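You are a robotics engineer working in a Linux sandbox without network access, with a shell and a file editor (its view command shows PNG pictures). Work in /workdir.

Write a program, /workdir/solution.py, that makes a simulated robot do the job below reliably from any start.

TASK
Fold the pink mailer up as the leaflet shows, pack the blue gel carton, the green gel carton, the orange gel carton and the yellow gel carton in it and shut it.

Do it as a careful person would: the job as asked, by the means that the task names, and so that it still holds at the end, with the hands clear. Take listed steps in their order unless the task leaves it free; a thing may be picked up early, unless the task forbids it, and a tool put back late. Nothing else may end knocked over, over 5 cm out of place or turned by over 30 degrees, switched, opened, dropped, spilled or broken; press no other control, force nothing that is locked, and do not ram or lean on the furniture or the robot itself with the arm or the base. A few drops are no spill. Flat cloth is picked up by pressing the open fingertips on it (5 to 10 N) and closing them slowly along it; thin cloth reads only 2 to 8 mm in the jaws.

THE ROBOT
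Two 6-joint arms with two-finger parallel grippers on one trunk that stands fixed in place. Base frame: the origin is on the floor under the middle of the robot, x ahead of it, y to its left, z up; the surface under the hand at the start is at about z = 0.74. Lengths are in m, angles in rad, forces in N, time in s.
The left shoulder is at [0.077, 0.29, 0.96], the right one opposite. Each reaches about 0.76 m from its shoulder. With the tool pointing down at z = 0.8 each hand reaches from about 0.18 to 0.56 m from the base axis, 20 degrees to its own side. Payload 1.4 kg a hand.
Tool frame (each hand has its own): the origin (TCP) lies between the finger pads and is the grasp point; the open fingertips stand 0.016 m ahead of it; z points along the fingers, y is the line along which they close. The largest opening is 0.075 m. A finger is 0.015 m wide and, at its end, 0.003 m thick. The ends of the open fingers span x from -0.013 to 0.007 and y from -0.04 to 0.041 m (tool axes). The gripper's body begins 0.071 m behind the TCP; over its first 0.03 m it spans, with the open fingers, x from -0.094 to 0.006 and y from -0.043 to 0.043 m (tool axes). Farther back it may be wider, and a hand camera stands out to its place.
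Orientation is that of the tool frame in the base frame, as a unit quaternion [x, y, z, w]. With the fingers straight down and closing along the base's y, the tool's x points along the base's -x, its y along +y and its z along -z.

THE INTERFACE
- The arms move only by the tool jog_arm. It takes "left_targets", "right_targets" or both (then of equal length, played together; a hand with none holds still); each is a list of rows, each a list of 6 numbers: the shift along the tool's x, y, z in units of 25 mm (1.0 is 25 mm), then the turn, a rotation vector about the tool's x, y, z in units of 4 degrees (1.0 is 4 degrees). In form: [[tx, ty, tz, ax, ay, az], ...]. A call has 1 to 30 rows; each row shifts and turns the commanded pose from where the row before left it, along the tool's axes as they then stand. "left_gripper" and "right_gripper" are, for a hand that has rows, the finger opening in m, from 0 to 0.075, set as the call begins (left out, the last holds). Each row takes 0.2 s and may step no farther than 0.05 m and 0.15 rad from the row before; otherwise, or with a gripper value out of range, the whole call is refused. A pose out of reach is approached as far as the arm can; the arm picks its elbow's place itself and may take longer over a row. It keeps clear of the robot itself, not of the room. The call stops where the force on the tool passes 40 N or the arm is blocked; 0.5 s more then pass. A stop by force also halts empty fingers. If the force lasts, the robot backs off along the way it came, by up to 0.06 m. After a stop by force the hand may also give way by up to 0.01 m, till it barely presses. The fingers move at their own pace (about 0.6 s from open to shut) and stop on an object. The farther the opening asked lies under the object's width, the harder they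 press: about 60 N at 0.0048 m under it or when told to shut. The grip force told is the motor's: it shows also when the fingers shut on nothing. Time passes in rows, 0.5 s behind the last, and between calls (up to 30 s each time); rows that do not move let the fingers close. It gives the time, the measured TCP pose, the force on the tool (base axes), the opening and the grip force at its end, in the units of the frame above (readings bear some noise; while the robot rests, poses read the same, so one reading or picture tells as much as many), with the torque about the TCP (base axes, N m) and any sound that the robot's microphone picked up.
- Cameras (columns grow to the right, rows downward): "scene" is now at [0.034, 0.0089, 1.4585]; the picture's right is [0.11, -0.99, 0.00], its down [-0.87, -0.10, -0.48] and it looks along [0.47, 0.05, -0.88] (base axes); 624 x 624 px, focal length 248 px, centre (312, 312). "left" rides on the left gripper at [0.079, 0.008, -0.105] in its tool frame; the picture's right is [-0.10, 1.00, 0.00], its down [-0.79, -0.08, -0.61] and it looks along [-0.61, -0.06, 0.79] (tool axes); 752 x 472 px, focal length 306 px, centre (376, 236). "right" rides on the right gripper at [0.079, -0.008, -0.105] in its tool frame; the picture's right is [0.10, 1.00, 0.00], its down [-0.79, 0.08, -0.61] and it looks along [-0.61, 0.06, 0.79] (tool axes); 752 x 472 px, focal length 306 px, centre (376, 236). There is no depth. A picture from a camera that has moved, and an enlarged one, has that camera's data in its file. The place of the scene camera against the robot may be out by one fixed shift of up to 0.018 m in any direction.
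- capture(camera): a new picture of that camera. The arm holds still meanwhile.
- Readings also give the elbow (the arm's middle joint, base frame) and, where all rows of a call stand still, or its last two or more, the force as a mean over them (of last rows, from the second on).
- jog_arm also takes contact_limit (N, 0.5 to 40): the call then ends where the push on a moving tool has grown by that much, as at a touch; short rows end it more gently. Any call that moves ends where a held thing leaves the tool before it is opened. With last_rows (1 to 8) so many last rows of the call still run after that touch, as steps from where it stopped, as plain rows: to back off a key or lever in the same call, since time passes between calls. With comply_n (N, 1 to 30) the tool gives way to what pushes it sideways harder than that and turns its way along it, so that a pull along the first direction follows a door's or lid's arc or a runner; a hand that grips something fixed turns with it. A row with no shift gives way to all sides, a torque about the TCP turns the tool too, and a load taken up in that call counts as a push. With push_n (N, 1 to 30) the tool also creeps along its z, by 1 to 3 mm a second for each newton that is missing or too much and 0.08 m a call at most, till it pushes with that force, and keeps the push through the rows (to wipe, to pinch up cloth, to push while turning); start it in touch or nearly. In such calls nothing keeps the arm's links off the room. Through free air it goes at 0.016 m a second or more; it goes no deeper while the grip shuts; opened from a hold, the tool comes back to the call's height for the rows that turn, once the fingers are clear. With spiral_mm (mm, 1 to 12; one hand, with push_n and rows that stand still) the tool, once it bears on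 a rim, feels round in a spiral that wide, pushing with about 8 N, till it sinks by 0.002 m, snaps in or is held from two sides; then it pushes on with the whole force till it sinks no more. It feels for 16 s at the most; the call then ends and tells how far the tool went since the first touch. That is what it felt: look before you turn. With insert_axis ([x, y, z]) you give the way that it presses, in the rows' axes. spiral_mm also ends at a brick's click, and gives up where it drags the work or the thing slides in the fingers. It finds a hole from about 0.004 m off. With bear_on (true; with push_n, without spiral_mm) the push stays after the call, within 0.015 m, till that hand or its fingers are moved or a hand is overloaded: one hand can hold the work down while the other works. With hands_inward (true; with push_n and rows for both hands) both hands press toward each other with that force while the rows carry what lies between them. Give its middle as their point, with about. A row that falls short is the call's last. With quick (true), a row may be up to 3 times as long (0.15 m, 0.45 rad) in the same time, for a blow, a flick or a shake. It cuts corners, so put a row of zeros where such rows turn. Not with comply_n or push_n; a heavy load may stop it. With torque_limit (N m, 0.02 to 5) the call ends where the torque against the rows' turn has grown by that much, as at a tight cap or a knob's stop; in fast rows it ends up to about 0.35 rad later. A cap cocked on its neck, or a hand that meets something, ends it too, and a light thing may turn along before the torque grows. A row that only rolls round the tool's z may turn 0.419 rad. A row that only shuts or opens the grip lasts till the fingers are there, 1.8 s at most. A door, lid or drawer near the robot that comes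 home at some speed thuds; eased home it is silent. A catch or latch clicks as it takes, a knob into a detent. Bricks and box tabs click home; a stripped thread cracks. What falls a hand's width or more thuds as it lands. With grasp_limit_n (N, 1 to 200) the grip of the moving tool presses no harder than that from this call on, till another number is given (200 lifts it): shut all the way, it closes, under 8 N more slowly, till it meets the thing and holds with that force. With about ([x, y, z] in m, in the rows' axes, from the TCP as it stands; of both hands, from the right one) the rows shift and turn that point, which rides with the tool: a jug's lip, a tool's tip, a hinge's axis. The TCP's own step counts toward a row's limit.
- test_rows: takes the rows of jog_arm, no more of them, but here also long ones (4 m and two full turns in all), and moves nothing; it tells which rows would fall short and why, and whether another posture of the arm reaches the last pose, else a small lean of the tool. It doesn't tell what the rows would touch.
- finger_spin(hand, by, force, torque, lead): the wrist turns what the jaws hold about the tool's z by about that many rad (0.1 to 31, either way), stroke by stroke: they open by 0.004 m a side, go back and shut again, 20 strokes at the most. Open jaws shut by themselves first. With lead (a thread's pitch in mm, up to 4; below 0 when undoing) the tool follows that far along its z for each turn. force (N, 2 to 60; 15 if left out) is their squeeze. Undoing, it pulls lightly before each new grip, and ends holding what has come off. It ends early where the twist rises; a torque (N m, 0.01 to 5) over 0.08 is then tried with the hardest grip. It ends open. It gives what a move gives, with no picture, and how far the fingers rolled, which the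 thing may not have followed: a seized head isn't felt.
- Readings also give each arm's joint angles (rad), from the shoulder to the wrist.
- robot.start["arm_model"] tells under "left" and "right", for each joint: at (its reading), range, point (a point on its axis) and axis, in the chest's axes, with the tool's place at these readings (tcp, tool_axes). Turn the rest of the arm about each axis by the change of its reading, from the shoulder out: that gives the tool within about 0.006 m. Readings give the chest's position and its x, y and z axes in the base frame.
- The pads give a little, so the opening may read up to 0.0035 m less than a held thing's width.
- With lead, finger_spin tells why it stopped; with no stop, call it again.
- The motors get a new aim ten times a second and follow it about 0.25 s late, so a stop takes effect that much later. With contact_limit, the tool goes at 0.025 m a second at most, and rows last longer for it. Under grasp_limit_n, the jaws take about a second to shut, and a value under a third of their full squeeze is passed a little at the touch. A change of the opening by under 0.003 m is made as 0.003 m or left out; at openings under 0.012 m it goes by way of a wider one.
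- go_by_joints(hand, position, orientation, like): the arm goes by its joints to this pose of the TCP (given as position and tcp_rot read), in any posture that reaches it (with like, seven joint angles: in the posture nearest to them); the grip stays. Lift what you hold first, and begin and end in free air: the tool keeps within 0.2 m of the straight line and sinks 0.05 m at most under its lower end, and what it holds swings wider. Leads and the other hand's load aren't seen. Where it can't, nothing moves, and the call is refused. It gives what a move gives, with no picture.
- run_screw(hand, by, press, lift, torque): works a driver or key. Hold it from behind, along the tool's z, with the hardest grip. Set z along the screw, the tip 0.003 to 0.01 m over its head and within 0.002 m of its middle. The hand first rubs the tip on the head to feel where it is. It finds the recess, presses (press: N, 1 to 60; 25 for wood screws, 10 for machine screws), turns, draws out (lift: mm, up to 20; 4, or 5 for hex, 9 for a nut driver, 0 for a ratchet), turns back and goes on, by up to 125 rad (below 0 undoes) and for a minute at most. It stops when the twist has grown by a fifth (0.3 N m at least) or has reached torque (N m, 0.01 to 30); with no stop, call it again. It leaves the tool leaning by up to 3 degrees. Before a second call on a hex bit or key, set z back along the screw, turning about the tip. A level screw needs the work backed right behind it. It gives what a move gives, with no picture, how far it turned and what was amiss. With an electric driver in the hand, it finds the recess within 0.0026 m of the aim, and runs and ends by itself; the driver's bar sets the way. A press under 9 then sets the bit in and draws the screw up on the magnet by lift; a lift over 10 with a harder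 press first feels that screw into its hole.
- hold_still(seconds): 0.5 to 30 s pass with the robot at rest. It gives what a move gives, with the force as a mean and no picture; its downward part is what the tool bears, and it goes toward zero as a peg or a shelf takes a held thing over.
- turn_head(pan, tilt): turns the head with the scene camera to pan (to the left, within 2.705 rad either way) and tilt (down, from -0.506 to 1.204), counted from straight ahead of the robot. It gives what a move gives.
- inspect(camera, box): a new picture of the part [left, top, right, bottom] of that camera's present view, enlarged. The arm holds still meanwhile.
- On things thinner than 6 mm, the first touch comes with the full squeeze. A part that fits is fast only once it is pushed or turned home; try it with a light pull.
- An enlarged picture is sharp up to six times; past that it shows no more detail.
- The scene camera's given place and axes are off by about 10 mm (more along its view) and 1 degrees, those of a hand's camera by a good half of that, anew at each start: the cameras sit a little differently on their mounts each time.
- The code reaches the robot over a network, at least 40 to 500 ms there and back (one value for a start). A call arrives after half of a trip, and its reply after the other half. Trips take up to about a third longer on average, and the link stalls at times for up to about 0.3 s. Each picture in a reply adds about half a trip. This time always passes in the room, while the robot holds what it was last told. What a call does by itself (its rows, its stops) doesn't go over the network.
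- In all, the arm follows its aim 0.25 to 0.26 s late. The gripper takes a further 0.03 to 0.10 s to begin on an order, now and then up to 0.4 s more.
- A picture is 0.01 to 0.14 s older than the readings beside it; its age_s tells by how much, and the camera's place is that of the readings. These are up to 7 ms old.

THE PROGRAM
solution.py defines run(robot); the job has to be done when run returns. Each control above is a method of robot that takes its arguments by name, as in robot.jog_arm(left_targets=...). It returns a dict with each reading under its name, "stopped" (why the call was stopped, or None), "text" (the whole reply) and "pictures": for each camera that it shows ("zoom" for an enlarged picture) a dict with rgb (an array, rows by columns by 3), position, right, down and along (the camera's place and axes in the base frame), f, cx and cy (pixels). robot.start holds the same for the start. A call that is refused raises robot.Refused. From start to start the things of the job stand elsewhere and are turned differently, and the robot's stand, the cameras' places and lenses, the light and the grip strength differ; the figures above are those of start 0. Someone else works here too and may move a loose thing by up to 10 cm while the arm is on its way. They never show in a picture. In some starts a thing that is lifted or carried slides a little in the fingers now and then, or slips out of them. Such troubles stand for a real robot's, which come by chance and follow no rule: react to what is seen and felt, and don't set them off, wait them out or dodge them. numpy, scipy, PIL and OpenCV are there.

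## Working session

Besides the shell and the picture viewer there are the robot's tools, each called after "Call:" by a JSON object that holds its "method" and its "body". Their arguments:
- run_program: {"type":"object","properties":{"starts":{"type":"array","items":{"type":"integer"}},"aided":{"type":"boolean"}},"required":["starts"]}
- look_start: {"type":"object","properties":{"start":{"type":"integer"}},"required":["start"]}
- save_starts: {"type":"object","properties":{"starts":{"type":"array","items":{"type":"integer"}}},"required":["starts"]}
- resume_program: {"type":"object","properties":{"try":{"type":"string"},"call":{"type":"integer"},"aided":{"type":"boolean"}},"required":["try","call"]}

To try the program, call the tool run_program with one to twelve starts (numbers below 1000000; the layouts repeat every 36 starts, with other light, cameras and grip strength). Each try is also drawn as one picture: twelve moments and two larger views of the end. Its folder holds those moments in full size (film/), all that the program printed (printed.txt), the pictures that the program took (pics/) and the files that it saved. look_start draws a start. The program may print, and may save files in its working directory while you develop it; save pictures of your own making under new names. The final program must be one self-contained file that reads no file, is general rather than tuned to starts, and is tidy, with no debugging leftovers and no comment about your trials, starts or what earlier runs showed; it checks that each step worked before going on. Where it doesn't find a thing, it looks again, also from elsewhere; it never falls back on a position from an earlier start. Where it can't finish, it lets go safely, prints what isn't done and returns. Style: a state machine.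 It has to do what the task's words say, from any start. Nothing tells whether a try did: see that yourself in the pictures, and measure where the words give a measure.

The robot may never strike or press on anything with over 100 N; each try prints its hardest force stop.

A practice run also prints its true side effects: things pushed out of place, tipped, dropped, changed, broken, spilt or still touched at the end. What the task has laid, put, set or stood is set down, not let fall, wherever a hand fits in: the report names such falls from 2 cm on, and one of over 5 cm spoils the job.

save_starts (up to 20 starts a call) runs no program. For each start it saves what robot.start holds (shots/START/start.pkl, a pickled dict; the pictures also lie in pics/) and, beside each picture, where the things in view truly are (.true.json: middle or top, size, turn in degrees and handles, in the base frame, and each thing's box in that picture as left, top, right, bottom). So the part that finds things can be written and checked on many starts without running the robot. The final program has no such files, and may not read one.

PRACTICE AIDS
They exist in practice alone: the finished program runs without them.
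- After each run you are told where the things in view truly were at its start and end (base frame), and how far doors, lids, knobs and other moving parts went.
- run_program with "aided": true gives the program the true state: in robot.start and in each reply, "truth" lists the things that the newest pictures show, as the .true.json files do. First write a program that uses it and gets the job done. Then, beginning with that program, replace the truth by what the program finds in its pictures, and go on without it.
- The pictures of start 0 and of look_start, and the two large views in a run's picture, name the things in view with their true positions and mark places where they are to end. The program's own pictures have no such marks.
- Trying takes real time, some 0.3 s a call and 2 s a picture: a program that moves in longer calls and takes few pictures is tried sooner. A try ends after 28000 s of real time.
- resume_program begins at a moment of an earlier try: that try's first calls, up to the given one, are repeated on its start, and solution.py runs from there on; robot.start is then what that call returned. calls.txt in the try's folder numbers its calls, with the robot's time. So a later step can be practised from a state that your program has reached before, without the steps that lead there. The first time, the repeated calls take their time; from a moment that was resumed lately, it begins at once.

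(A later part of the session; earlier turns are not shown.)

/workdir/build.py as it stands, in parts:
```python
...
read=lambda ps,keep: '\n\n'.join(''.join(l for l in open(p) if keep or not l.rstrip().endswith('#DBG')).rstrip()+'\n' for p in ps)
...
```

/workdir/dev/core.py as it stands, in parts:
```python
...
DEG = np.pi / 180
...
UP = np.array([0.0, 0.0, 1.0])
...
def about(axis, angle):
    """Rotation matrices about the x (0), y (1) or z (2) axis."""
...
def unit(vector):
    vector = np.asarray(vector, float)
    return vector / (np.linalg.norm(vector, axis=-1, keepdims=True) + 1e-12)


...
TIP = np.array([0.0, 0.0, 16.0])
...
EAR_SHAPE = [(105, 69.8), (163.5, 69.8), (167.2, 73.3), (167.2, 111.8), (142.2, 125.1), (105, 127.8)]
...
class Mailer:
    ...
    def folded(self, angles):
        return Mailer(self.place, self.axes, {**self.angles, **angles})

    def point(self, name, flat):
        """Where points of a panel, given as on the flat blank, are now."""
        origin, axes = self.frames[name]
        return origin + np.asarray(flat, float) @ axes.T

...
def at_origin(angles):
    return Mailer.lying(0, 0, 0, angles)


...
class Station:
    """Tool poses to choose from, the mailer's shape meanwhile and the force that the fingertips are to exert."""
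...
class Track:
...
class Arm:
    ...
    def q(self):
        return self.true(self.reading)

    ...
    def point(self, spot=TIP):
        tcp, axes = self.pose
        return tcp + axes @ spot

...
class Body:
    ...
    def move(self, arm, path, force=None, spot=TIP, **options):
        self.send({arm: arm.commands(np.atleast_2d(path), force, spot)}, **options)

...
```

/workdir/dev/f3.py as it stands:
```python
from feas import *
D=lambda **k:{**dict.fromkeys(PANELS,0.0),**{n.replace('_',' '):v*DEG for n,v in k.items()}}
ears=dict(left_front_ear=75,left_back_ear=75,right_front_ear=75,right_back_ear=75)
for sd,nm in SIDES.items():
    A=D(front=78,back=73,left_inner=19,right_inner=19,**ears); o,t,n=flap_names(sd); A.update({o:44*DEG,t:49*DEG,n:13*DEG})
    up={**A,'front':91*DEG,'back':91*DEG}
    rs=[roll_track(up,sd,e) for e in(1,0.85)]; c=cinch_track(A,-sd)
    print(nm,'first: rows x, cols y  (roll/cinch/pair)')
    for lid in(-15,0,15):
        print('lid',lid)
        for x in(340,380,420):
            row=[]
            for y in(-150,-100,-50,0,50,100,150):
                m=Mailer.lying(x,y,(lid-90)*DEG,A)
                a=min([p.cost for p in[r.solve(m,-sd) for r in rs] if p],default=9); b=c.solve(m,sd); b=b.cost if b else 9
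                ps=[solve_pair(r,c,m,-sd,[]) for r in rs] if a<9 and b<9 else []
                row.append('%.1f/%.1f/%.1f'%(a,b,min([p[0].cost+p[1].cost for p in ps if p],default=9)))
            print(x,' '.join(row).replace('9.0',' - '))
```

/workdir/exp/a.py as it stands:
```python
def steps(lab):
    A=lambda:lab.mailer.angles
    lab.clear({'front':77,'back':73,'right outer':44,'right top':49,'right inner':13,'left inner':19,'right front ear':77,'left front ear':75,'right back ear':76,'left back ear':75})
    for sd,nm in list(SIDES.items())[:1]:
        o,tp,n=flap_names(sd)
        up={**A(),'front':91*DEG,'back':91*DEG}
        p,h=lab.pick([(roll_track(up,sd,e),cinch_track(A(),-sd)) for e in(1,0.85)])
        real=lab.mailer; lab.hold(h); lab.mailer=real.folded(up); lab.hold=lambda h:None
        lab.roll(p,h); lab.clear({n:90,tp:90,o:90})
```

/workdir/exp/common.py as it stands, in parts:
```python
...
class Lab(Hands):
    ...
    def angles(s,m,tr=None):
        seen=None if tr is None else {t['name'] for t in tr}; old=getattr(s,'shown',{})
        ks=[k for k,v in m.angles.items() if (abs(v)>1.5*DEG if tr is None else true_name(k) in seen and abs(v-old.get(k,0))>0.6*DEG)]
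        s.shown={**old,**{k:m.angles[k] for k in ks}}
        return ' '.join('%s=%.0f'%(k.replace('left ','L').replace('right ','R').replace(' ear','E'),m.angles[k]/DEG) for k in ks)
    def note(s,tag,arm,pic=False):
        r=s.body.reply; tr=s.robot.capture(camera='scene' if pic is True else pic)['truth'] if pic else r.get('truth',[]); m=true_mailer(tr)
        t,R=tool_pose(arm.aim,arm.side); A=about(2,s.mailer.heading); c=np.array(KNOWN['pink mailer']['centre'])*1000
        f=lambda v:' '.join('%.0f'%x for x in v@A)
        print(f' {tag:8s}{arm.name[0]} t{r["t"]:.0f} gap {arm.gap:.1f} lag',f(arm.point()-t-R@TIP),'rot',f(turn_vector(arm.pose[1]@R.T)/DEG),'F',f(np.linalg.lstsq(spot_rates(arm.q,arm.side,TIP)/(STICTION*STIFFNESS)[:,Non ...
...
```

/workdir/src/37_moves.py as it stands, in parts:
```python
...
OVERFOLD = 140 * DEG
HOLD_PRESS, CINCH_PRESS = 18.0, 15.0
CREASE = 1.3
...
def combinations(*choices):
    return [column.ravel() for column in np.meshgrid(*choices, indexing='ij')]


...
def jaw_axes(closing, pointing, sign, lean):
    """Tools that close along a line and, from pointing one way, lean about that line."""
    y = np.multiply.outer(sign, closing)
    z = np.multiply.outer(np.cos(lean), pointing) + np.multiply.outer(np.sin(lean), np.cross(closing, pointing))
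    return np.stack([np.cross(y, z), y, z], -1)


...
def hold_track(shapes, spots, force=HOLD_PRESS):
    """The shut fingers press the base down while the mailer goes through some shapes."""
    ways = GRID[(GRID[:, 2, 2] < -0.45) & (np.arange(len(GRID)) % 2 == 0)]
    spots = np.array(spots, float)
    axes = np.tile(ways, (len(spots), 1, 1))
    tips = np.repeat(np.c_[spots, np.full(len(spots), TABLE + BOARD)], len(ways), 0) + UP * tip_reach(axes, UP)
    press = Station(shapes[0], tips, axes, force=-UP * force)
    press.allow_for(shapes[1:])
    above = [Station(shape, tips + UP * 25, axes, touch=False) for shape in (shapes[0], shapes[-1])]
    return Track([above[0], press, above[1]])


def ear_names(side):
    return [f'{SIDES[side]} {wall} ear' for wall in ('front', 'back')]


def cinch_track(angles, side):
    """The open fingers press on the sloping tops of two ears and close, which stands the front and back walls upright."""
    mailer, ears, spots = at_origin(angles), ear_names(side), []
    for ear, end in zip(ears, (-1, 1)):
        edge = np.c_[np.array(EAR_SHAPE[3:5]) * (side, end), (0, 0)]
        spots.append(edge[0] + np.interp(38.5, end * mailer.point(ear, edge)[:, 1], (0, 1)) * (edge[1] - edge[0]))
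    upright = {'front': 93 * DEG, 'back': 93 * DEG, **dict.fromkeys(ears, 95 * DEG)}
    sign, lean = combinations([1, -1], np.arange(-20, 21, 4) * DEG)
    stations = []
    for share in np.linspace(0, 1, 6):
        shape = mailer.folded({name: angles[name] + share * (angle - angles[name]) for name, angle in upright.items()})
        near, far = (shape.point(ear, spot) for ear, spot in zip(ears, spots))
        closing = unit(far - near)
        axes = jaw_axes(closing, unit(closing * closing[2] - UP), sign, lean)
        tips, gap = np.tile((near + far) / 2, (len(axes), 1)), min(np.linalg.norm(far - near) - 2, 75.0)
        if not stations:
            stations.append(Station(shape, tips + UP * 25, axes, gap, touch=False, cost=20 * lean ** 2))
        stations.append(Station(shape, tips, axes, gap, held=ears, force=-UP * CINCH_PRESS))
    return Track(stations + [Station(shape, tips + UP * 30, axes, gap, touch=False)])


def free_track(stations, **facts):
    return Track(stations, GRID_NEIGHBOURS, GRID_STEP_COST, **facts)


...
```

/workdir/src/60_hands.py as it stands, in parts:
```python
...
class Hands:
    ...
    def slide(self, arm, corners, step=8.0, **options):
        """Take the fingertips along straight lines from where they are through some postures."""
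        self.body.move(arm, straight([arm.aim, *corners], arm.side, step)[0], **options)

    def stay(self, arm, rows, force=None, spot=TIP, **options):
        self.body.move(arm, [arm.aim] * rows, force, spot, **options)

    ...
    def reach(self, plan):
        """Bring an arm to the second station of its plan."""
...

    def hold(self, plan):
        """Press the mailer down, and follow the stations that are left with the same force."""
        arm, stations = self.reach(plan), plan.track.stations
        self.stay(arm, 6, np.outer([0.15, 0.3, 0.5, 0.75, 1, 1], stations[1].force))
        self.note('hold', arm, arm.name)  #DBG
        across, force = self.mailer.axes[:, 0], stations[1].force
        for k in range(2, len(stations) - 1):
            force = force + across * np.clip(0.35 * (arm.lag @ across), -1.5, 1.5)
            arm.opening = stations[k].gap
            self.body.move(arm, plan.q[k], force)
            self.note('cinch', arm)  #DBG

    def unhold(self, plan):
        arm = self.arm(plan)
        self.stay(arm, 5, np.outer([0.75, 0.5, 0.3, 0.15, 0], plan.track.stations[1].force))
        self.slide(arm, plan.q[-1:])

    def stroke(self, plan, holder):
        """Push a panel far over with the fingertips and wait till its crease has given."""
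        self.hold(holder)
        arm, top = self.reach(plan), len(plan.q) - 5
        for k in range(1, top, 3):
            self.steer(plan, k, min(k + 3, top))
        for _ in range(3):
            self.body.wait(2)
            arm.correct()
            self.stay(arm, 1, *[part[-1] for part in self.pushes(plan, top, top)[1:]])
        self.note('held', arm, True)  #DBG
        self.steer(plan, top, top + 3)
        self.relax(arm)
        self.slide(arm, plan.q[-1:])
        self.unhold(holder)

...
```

```bash
cd /workdir && python3 - <<'E'
s=open('src/37_moves.py').read()
a=s.index("def cinch_track"); b=s.index("def free_track(")
s=s[:a]+'''def cinch_track(angles, side):
    """The slanted backs of the open fingers press on two ears and close, which stands the front and back walls up."""
    mailer, ears, spots = at_origin(angles), ear_names(side), []
    for ear, end in zip(ears, (-1, 1)):
        edge = np.c_[np.array(EAR_SHAPE[3:5]) * (side, end), (0, 0)]
        spots.append(edge[0] + np.interp(44.0, end * mailer.point(ear, edge)[:, 1], (0, 1)) * (edge[1] - edge[0]))
    upright = {'front': 94 * DEG, 'back': 94 * DEG, **dict.fromkeys(ears, 92 * DEG)}
    sign, lean, swing = combinations([1, -1], np.array([32, 36, 40]) * DEG, np.array([-8, 0, 8]) * DEG)
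    stations = []
    for share in np.linspace(0, 1, 6):
        shape = mailer.folded({name: angles[name] + share * (angle - angles[name]) for name, angle in upright.items()})
        near, far = (shape.point(ear, spot) for ear, spot in zip(ears, spots))
        closing = unit((far - near) * (0, 1, 1))
        axes = about(2, swing) @ jaw_axes(closing, unit(closing * closing[2] - UP), sign, -sign * lean)
        tips, gap = (near + far) / 2 + axes @ (TIP - FINGER_BACK), min(np.linalg.norm(far - near) - 14, 75.0)
        if not stations:
            stations = [Station(shape, tips + UP * 30, axes, gap, touch=False, cost=10 * (lean - 38 * DEG) ** 2 + 10 * swing ** 2),
                        Station(shape, tips + UP * 7, axes, gap, held=ears)]
        stations.append(Station(shape, tips, axes, gap, held=ears, force=-UP * CINCH_PRESS, spot=FINGER_BACK))
    return Track(stations + [Station(shape, tips + UP * 35, axes, gap, touch=False)])


'''+s[b:]
s=s.replace("HOLD_PRESS, CINCH_PRESS = 18.0, 15.0","HOLD_PRESS, CINCH_PRESS = 18.0, 11.0\nFINGER_BACK = np.array([-35.0, 0.0, -11.0])")
s=s.replace("    return Track([above[0], press, above[1]])","    return Track([above[0], Station(shapes[0], tips + UP * 2, axes), press, above[1]])")
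open('src/37_moves.py','w').write(s)
s=open('src/60_hands.py').read()
a=s.index("    def hold(self, plan):"); b=s.index("    def stroke(")
s=s[:a]+'''    def hold(self, plan):
        """Press the mailer down, and follow the stations that are left with the same force."""
        arm, stations = self.reach(plan), plan.track.stations
        across, force, spot = self.mailer.axes[:, 0], stations[2].force, stations[2].spot[plan.ways[2]]
        self.slide(arm, plan.q[2:3], 4.0)
        self.note('touch', arm)  #DBG
        self.stay(arm, 6, np.outer([0.15, 0.3, 0.5, 0.75, 1, 1], force), spot)
        self.note('hold', arm, arm.name)  #DBG
        for k in range(3, len(stations) - 1):
            force = force + across * np.clip(0.2 * (arm.lag @ across), -1, 1)
            arm.opening = stations[k].gap
            self.body.move(arm, plan.q[k], force, spot)
            self.note('cinch', arm)  #DBG

    def unhold(self, plan):
        arm, station = self.arm(plan), plan.track.stations[2]
        self.stay(arm, 5, np.outer([0.75, 0.5, 0.3, 0.15, 0], station.force), station.spot[plan.ways[2]])
        self.slide(arm, plan.q[-1:])

'''+s[b:]
open('src/60_hands.py','w').write(s)
E
python3 build.py exp/common.py exp/a.py && python3 dev/mock.py 7 @380,0,0 | grep -v "^ at"; cd dev; sed -i 's/for sd,nm in SIDES.items():/for sd,nm in list(SIDES.items())[:1]:/' f3.py; python3 f3.py
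```

```text
seen [380.   0.] lid 0.0  t 7.6000000000000005
seen [380.   0.] lid 0.0 front=77 back=73 RfrontE=77 RbackE=76 Router=44 Rtop=49 Rinner=13 LfrontE=75 LbackE=75 Linner=19 guessed ['front', 'back', 'right outer', 'right top', 'right inner', 'left inner', 'right front ear', 'left front ear', 'right back ear', 'left back ear'] t 7.6000000000000005
TROUBLE no plan
start 7 sim 8 calls 4 cpu 0.3
right first: rows x, cols y  (roll/cinch/pair)
lid -15
340  - / - / -   - / - / -   - / - / -   - / - / -   - / - / -   - / - / -   - / - / - 
380  - / - / -   - / - / -   - / - / -   - / - / -   - / - / -   - / - / -   - / - / - 
420 0.0/ - / -  0.0/ - / -  0.0/ - / -  0.0/ - / -  0.0/ - / -  0.0/ - / -  0.0/ - / - 
lid 0
340  - / - / -   - / - / -   - / - / -  0.3/ - / -  0.1/ - / -  0.0/ - / -  0.0/ - / - 
380 0.0/ - / -  0.0/ - / -  0.0/ - / -  0.0/ - / -  0.0/ - / -  0.0/ - / -  0.0/ - / - 
420 0.0/ - / -  0.0/ - / -  0.0/ - / -  0.0/ - / -  0.0/ - / -  0.0/ - / -  0.0/ - / - 
lid 15
340 0.0/ - / -  0.0/ - / -  0.0/ - / -  0.0/ - / -  0.0/ - / -  0.0/ - / -  0.0/ - / - 
380 0.0/ - / -  0.0/ - / -  0.0/ - / -  0.0/ - / -  0.0/ - / -  0.0/ - / -  0.0/ - / - 
420 0.0/ - / -  0.0/ - / -  0.0/ - / -  0.0/ - / -  0.0/ - / -  0.0/ - / -  0.0/ - / - 
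```

```bash
cd /workdir; ls; wc -l src/*.py exp/*.py; cat src/37_moves.py
```

```text
build.py
dev
exp
geo.py
pics
runs
shots
solution.py
src
start0
tab.py
topdown.py
   56 src/00_head.py
   68 src/10_kin.py
   97 src/20_card.py
  200 src/30_world.py
  140 src/35_tracks.py
  326 src/37_moves.py
  185 src/40_motion.py
  195 src/60_hands.py
    9 exp/a.py
   30 exp/cal1.py
   77 exp/common.py
   65 exp/pry.py
   43 exp/pry1.py
    9 exp/pry2.py
 1500 total
# ---------------------------------------------------------------- the tracks of the single folds

OVERFOLD = 140 * DEG
HOLD_PRESS, CINCH_PRESS = 18.0, 11.0
FINGER_BACK = np.array([-35.0, 0.0, -11.0])
CREASE = 1.3
PRY_BACK, PINCH_DEPTH = 4.0, 18.0


def kept(angle):
    """The angle that a crease springs back to from a fold."""
    return 0.64 * (angle - 10 * DEG)


def combinations(*choices):
    return [column.ravel() for column in np.meshgrid(*choices, indexing='ij')]


def tip_reach(axes, normal):
    """How far a fingertip stands out from its middle in some direction."""
    x, y, z = np.moveaxis(normal @ axes, -1, 0)
    return (5.0 * abs(x) + 1.5 * abs(y) + 1.5 * (1 + z))[..., None]


def on_outside(mailer, name, flat, axes):
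    """Where the shut fingertips are when they lie at a point behind a panel and the fingers touch its face or edge.

    Also gives how far the tips then stand off the panel.
    """
    panel, balls = PANELS[name], hand_balls(0, FINE_FINGER)[:2 * len(FINE_FINGER)]
    local = np.reshape(flat, (-1, 1, 3)) + (balls[:, :3] - TIP) @ np.swapaxes(mailer.frames[name][1].T @ axes, -1, -2)
    beyond = np.maximum((local @ panel.normals.T - panel.offsets).max(-1), 0)
    radii = balls[:, 3]
    depth = np.where(beyond < radii, local[..., 2] + np.sqrt(np.maximum(radii ** 2 - beyond ** 2, 0)), 0).max(-1)
    return mailer.point(name, flat - np.multiply.outer(depth + BOARD / 2, UP)), depth


def panel_spot(name, out, along):
    """The flat point of a panel that lies so far out from its crease and at that place along it."""
    panel = PANELS[name]
    return panel.hinge + np.multiply.outer(out, panel.outward) + np.multiply.outer(along, abs(panel.axis))


def jaw_axes(closing, pointing, sign, lean):
    """Tools that close along a line and, from pointing one way, lean about that line."""
    y = np.multiply.outer(sign, closing)
    z = np.multiply.outer(np.cos(lean), pointing) + np.multiply.outer(np.sin(lean), np.cross(closing, pointing))
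    return np.stack([np.cross(y, z), y, z], -1)


def pry_press(squeeze, roll):
    """How hard the inner finger has to press; less once the rising panel keeps it from sliding."""
    return (squeeze + 2.5) * np.interp(roll, [20 * DEG, 45 * DEG], [1.0, 0.72])


def pry_track(angles, name, length, places, top, squeeze=20.0):
    """One finger presses the parent just behind the crease, the other takes the edge, and the hand rolls over."""
    mailer, panel, rest = at_origin(angles), PANELS[name], angles.get(name, 0.0)
    sign, lean, along = combinations([1, -1], np.arange(-30, 31, 7.5) * DEG, places)
    axes = jaw_axes(panel.outward, -UP, sign, lean)
    width = length * np.cos(rest) + BOARD / 2 * np.sin(rest) + PRY_BACK
    anchor = panel_spot(name, -PRY_BACK, along) + UP * (TABLE + BOARD + 5.5 * abs(np.sin(lean))[:, None])
    held = [other for other in PANELS if name in (other, PANELS[other].parent) and other != 'lid']

    def station(roll, angle, gap, back=0.0, **more):
        rolled = turn(roll * panel.axis)
        return Station(mailer.folded({name: angle}), anchor + rolled @ (panel.outward * gap / 2 + UP * back),
                       rolled @ axes, gap, held=held, **more)

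    level = -BOARD / width if rest < 5 * DEG else 0.0
    stations = [station(level, rest, width + 4, 30 + 2 * length * np.sin(rest), touch=False, cost=8 * lean ** 2),
                station(level, rest, width + 4, 3)]
    inner = np.outer(sign, (0, -width / 2, 0))
    stations += [station(roll, rest + roll - level, width, force=-UP * pry_press(squeeze, roll), spot=TIP + inner)
                 for roll in np.linspace(level, top, 6)]
    stations += [station(top, kept(rest + top), width + 4, back, touch=back < 10) for back in (2, 35)]
    return Track(stations, name=name, width=width, inner=inner, top=top, squeeze=squeeze)


def hold_track(shapes, spots, force=HOLD_PRESS):
    """The shut fingers press the base down while the mailer goes through some shapes."""
    ways = GRID[(GRID[:, 2, 2] < -0.45) & (np.arange(len(GRID)) % 2 == 0)]
    spots = np.array(spots, float)
    axes = np.tile(ways, (len(spots), 1, 1))
    tips = np.repeat(np.c_[spots, np.full(len(spots), TABLE + BOARD)], len(ways), 0) + UP * tip_reach(axes, UP)
    press = Station(shapes[0], tips, axes, force=-UP * force)
    press.allow_for(shapes[1:])
    above = [Station(shape, tips + UP * 25, axes, touch=False) for shape in (shapes[0], shapes[-1])]
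    return Track([above[0], Station(shapes[0], tips + UP * 2, axes), press, above[1]])


def ear_names(side):
    return [f'{SIDES[side]} {wall} ear' for wall in ('front', 'back')]


def cinch_track(angles, side):
    """The slanted backs of the open fingers press on two ears and close, which stands the front and back walls up."""
    mailer, ears, spots = at_origin(angles), ear_names(side), []
    for ear, end in zip(ears, (-1, 1)):
        edge = np.c_[np.array(EAR_SHAPE[3:5]) * (side, end), (0, 0)]
        spots.append(edge[0] + np.interp(44.0, end * mailer.point(ear, edge)[:, 1], (0, 1)) * (edge[1] - edge[0]))
    upright = {'front': 94 * DEG, 'back': 94 * DEG, **dict.fromkeys(ears, 92 * DEG)}
    sign, lean, swing = combinations([1, -1], np.array([32, 36, 40]) * DEG, np.array([-8, 0, 8]) * DEG)
    stations = []
    for share in np.linspace(0, 1, 6):
        shape = mailer.folded({name: angles[name] + share * (angle - angles[name]) for name, angle in upright.items()})
        near, far = (shape.point(ear, spot) for ear, spot in zip(ears, spots))
        closing = unit((far - near) * (0, 1, 1))
        axes = about(2, swing) @ jaw_axes(closing, unit(closing * closing[2] - UP), sign, -sign * lean)
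        tips, gap = (near + far) / 2 + axes @ (TIP - FINGER_BACK), min(np.linalg.norm(far - near) - 14, 75.0)
        if not stations:
            stations = [Station(shape, tips + UP * 30, axes, gap, touch=False, cost=10 * (lean - 38 * DEG) ** 2 + 10 * swing ** 2),
                        Station(shape, tips + UP * 7, axes, gap, held=ears)]
        stations.append(Station(shape, tips, axes, gap, held=ears, force=-UP * CINCH_PRESS, spot=FINGER_BACK))
    return Track(stations + [Station(shape, tips + UP * 35, axes, gap, touch=False)])


def free_track(stations, **facts):
    return Track(stations, GRID_NEIGHBOURS, GRID_STEP_COST, **facts)


def push_station(mailer, name, spot, push=0.0, away=0.0, back=0.0):
    """The shut fingers touch the outside of a panel, or stand away from it or drawn back."""
    tips, depth = on_outside(mailer, name, spot, GRID)
    normal = mailer.way(name, UP)
    return Station(mailer, tips - away * normal - back * GRID[:, :, 2], GRID, touch=not back, force=push * normal,
                   held=[] if away else [name], cost=0.3 * shortfall(-depth, -6.0, -14.0))


def fold_angles(first, last):
    """The angles of a crease on the way to a fold and, in three steps, back to where it then rests."""
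    return np.r_[np.linspace(first, last, 2 + int((last - first) / (14 * DEG))), np.linspace(last, kept(last), 4)[1:]]


def crease_moments(name, angles, rest):
    """The moment of a panel's crease while it goes through some angles; it grows no further once the crease gives."""
    outline, panel = PANELS[name].outline, PANELS[name]
    length = np.ptp(outline[abs((outline - panel.hinge) @ panel.outward) < 0.1] @ panel.axis)
    most = np.maximum(np.maximum.accumulate(angles), rest / 0.64 + 10 * DEG)
    return CREASE * length * (angles - kept(most)) / (most - kept(most))


def ear_track(angles, name, last):
    """The shut fingers come in behind an ear, push it over and let it spring back.

    They slide down the ear as it turns inward, which keeps its wall from being pushed over.
    """
    mailer, wall, folds = at_origin(angles), PANELS[name].parent, fold_angles(angles[name], last)
    heights = np.interp(np.maximum.accumulate(folds), [70 * DEG, 130 * DEG], [34.0, 20.0])
    spots = panel_spot(name, np.full(len(folds), 52.0), PANELS[wall].outward[1] * (HALF_DEPTH + heights))
    shapes = [mailer.folded({name: angle}) for angle in folds]
    stations = [push_station(mailer, name, spots[0], away=16.0, back=25.0), push_station(mailer, name, spots[0], away=8.0)]
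    stations += [push_station(shape, name, spot, moment / 52)
                 for shape, spot, moment in zip(shapes, spots, crease_moments(name, folds, angles[name]))]
    stations.append(push_station(shapes[-1], name, spots[-1], away=10.0, back=25.0))
    if wall == 'back':
        for station in stations:
            station.allow_for([station.mailer.folded({wall: angles[wall] + sway * DEG}) for sway in (-8, 8)], [name, wall])
    return free_track(stations)


def stepping(count, steps, reach=1):
    """Neighbours and their costs for ways whose last choice, one of some steps, may change from station to station."""
    index = np.arange(count)[:, None]
    change = np.clip(index % steps + np.arange(-reach, reach + 1), 0, steps - 1) - index % steps
    return index + change, 0.02 * change ** 2


def pinch_ways(name, edges, pointing, slants, bends=(0.0,)):
    """Ways to pinch a panel by its faces, coming in over one of some edge points and bending its crease some more.

    Gives two functions of the mailer's shape: the fingertips and tools that pinch, and the stations that lead there.
    """
    panel, edges = PANELS[name], np.c_[edges, np.zeros(len(edges))]
    sign, slant, index, bend = combinations([1, -1], slants, np.arange(len(edges)), bends)
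    grip = jaw_axes(UP, pointing, sign, slant)

    def pinch(shape, depth=PINCH_DEPTH):
        origin, axes = shape.frames[name]
        bent = axes @ turn(np.multiply.outer(bend, panel.axis))
        return origin + axes @ panel.hinge + apply(bent, edges[index] + depth * grip[:, :, 2] - panel.hinge), bent @ grip

    def lead_in(lying, pinched, cost=0.0):
        axes = pinch(pinched)[1]
        tips = lying.point(name, edges[index]) + PINCH_DEPTH * axes[:, :, 2] + 12 * sign[:, None] * axes[:, :, 1]
        return [Station(lying, tips - 40 * axes[:, :, 2], axes, 42.0, touch=False),
                Station(lying, tips, axes, 42.0, cost=cost)]

    return pinch, lead_in, bend


def wall_stations(shapes, name, pinch, held, costs):
    """A pinched wall goes through some shapes; the hand presses the base on the table, which takes the crease's moment."""
    angles = np.array([shape.angles[name] for shape in shapes])
    moments = crease_moments(name, angles, 0.0)
    panel, stations = PANELS[name], []
    for shape, moment, cost in zip(shapes, moments, costs):
        tips, axes = pinch(shape)
        press = 3 + moment / 80
        along = np.outer(np.clip(tips[:, 0], -90, 90), (1, 0, 0))
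        centre = shape.point('base', panel.hinge + along - moment / press * panel.outward)
        stations.append(Station(shape, tips, axes, BOARD, held=held, force=-UP * press, cost=cost,
                                spot=TIP + apply(np.swapaxes(axes, 1, 2), centre - tips)))
    return stations + [Station(shape, *pinch(shape), 30.0, held=held),
                       Station(shape, *pinch(shape, -30.0), 30.0, touch=False)]


def front_track(angles, lead, last):
    """The fingers come down over the edge of the front wall, pinch it and fold it over."""
    mailer, edges = at_origin(angles), [(u, -LID_AT) for u in (-80, -45, 45, 80)]
    pinch, lead_in, _ = pinch_ways('front', edges, (0, 1, 0), np.arange(-60, 61, 10) * DEG)
    shapes = [mailer.folded({'front': angle}) for angle in fold_angles(angles['front'] + lead, last)]
    return Track(lead_in(mailer, shapes[0]) + wall_stations(shapes, 'front', pinch, ['front'], np.zeros(len(shapes))))


def back_track(angles, side, lead, last):
    """The fingers pinch a back ear that stands off the table, and straighten it while they fold the back wall."""
    mailer, ear, bends = at_origin(angles), f'{SIDES[side]} back ear', np.arange(-20, 71, 10) * DEG
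    edges = [(side * u, v) for u, v in ((142, 125), (151, 120), (159, 116), (167, 108), (167, 96))]
    slants = np.r_[32:60:4, 60:101:8] * DEG
    pinch, lead_in, bend = pinch_ways(ear, edges, (0, -1, 0), -side * slants, bends)
    shapes = [mailer.folded({'back': angle, ear: 0.0}) for angle in fold_angles(angles['back'] + lead, last)]
    costs = [np.where(bend > 4 * max(90 * DEG - shape.angles['back'], 0) + DEG, np.inf, 0.3 * bend ** 2)
             for shape in shapes]
    stations = lead_in(mailer, shapes[0], shortfall(-abs(bend - angles[ear]), -15 * DEG, -45 * DEG))
    stations += wall_stations(shapes, 'back', pinch, ['back', ear], costs)
    return Track(stations, *stepping(len(bend), len(bends), 2), bend=bend)


def flap_names(side):
    return [f'{SIDES[side]} {part}' for part in ('outer', 'top', 'inner')]


def flap_ways(side):
    """Upright tools that close across a side flap, their places along it and their costs."""
    sign, lean, along = combinations([1, -1], np.arange(-40, 41, 8) * DEG, [-30.0, -20.0, -10.0, 0.0, 10.0])
    return jaw_axes(np.array([side, 0.0, 0.0]), -UP, sign, lean), along, lean ** 2


def under(mailer, name, out, along, axes):
    """Where a fingertip is when it touches the outside of a panel."""
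    normal = mailer.way(name, UP)
    return mailer.point(name, panel_spot(name, out, along)) - normal * (BOARD / 2 + tip_reach(axes, normal))


def flap_shape(mailer, side, degrees):
    return mailer.folded(dict(zip(flap_names(side), np.array(degrees) * DEG)))


# Angles of the outer wall, its top and the inner wall; how far out on the last the finger lies; its push; the tool's tilt.
LIFT = [(8, 5, 28, 53, 0.8, 52), (22, 8, 32, 51, 1.6, 52), (43, 9, 34, 49, 1.8, 50), (63, 9, 35, 48, 1.9, 47),
        (79, 9, 35, 48, 2.0, 44), (88, 10, 37, 48, 2.3, 42), (76, 7, 31, 48, 1.5, 44), (63, 3, 25, 48, 0.8, 46),
        (51, 0, 19, 48, 0, 48)]
ROLL = [(58, 53, 15, 34, 0.7, 52), (70, 55, 16, 34, 1.1, 50), (79, 53, 16, 34, 0.8, 42), (88, 51, 15, 34, 0.5, 34),
        (90, 64, 21, 34, 2.0, 22), (90, 76, 28, 34, 3.3, 11), (90, 86, 36, 35, 4.7, 0), (90, 88, 52, 42, 4.0, 0),
        (90, 86, 64, 50, 3.4, 0), (90, 84, 78, 53, 3.4, 0), (90, 90, 90, 53, 3.4, 0)]
CURL_DEPTH = 6.5


def lift_track(angles, side, steepness):
    """The shut fingers go under a side flap and stand its outer wall up."""
    names = flap_names(side)
    mailer, inner, (upright, along, cost) = at_origin(angles), names[2], flap_ways(side)
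    panel, edge, stations = PANELS[inner], 61 * np.cos(angles[inner]), []
    axes = turn(-steepness * LIFT[0][-1] * DEG * panel.axis) @ upright
    for out, height in ((edge + 26, 24), (edge + 14, 4), (edge - 8, 2.5)):
        tips = panel_spot(inner, out, along) + UP * (TABLE + height + tip_reach(axes, UP))
        stations.append(Station(mailer, tips, axes, touch=height < 20, held=names if out < edge else [], cost=cost))
    for *folds, out, push, tilt in LIFT:
        shape, axes = flap_shape(mailer, side, folds), turn(-steepness * tilt * DEG * panel.axis) @ upright
        tips = under(shape, inner, out, along, axes)
        stations.append(Station(shape, tips, axes, held=names, force=push * shape.way(inner, UP)))
    return Track(stations + [Station(shape, tips + 20 * panel.outward - 20 * axes[:, :, 2], axes, touch=False)])


def curl_track(angles, side, last):
    """The fingers take a raised side flap down to its top strip, so that only the strip's outer crease can give."""
    names = outer, top, inner = flap_names(side)
    mailer, panel = at_origin(angles), PANELS[inner]
    sign, slant, along = combinations([1, -1], np.arange(-32, 33, 8) * DEG, [-40.0, -20.0, 0.0, 20.0, 40.0])
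    grip = jaw_axes(UP, -panel.outward, sign, slant)

    def pinch(shape, back=0.0):
        axes = shape.frames[inner][1] @ grip
        return shape.point(inner, panel_spot(inner, 5.5 * abs(np.sin(slant)) - CURL_DEPTH, along)) - back * axes[:, :, 2], axes

    stations = [Station(mailer, *pinch(mailer, 90.0), 28.0, touch=False, cost=4 * slant ** 2),
                Station(mailer, *pinch(mailer), 28.0, held=names)]
    folds = fold_angles(angles[top] + angles[inner] - 8 * DEG, last)
    for angle, moment in zip(folds, crease_moments(top, folds, angles[top])):
        shape = mailer.folded({outer: angles[outer] - 0.12 * (angle - folds[0]), top: angle, inner: 8 * DEG})
        stations.append(Station(shape, *pinch(shape), BOARD, held=names, force=-1.3 * moment / WALL * shape.way(outer, UP)))
    return Track(stations + [Station(shape, *pinch(shape), 20.0, held=names),
                             Station(shape, *pinch(shape, 90.0), 20.0, touch=False)])


def roll_track(angles, side, steepness):
    """One finger stands the outer wall up; the other rolls the curled flap over the ears and down inside."""
    names = outer, top, inner = flap_names(side)
    mailer, panel, (upright, along, cost) = at_origin(angles), PANELS[inner], flap_ways(side)
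    held = names + ear_names(side)
    rest = [angles[name] / DEG for name in names]
    stations = []
    for *folds, out, push, tilt in [(*rest, 34, 0.0, 52)] + ROLL:
        shape = flap_shape(mailer, side, folds)
        tilted = turn(-tilt * DEG * np.interp(folds[0], [60, 88], [steepness, 1]) * panel.axis)
        axes, across, normal = tilted @ upright, tilted @ panel.outward, shape.way(outer, UP)
        tips, gap, prop = under(shape, inner, out, along, axes), 44.0, 0.0
        if folds[0] > 65:
            gap = (BOARD / 2 + (tips.mean(0) - shape.point(outer, PANELS[outer].hinge)) @ normal) / -(across @ normal)
            prop = (3.9 * (folds[0] - 46) - push * (out + WALL * np.cos(sum(folds[1:]) * DEG))) / 58
        tips = tips + across * gap / 2
        if not stations:
            away = -shape.way(inner, UP)
            stations = [Station(shape, tips + 15 * away - 30 * axes[:, :, 2], axes, gap, touch=False, cost=cost),
                        Station(shape, tips + 8 * away, axes, gap)]
        stations.append(Station(shape, tips, axes, gap, held=held, force=push * shape.way(inner, UP) + prop * normal))
    return Track(stations + [Station(shape, tips + UP * up, axes, 30.0, touch=up == 0, held=held) for up in (0, 60)])


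def drag_track(angles, count):
    """The fingers come down over the standing front wall and keep hold of it for some stations."""
    mailer, edges = at_origin(angles), [(u, -LID_AT) for u in (-70, -40, 40, 70)]
    pinch = pinch_ways('front', edges, (0, 1, 0), np.arange(-50, 51, 10) * DEG)[0]
    ends = [Station(mailer, *pinch(mailer, -25.0), 30.0, touch=False), Station(mailer, *pinch(mailer), 30.0, held=['front'])]
    return Track(ends + [Station(mailer, *pinch(mailer), BOARD, held=['front'])] * count + ends[::-1])
```

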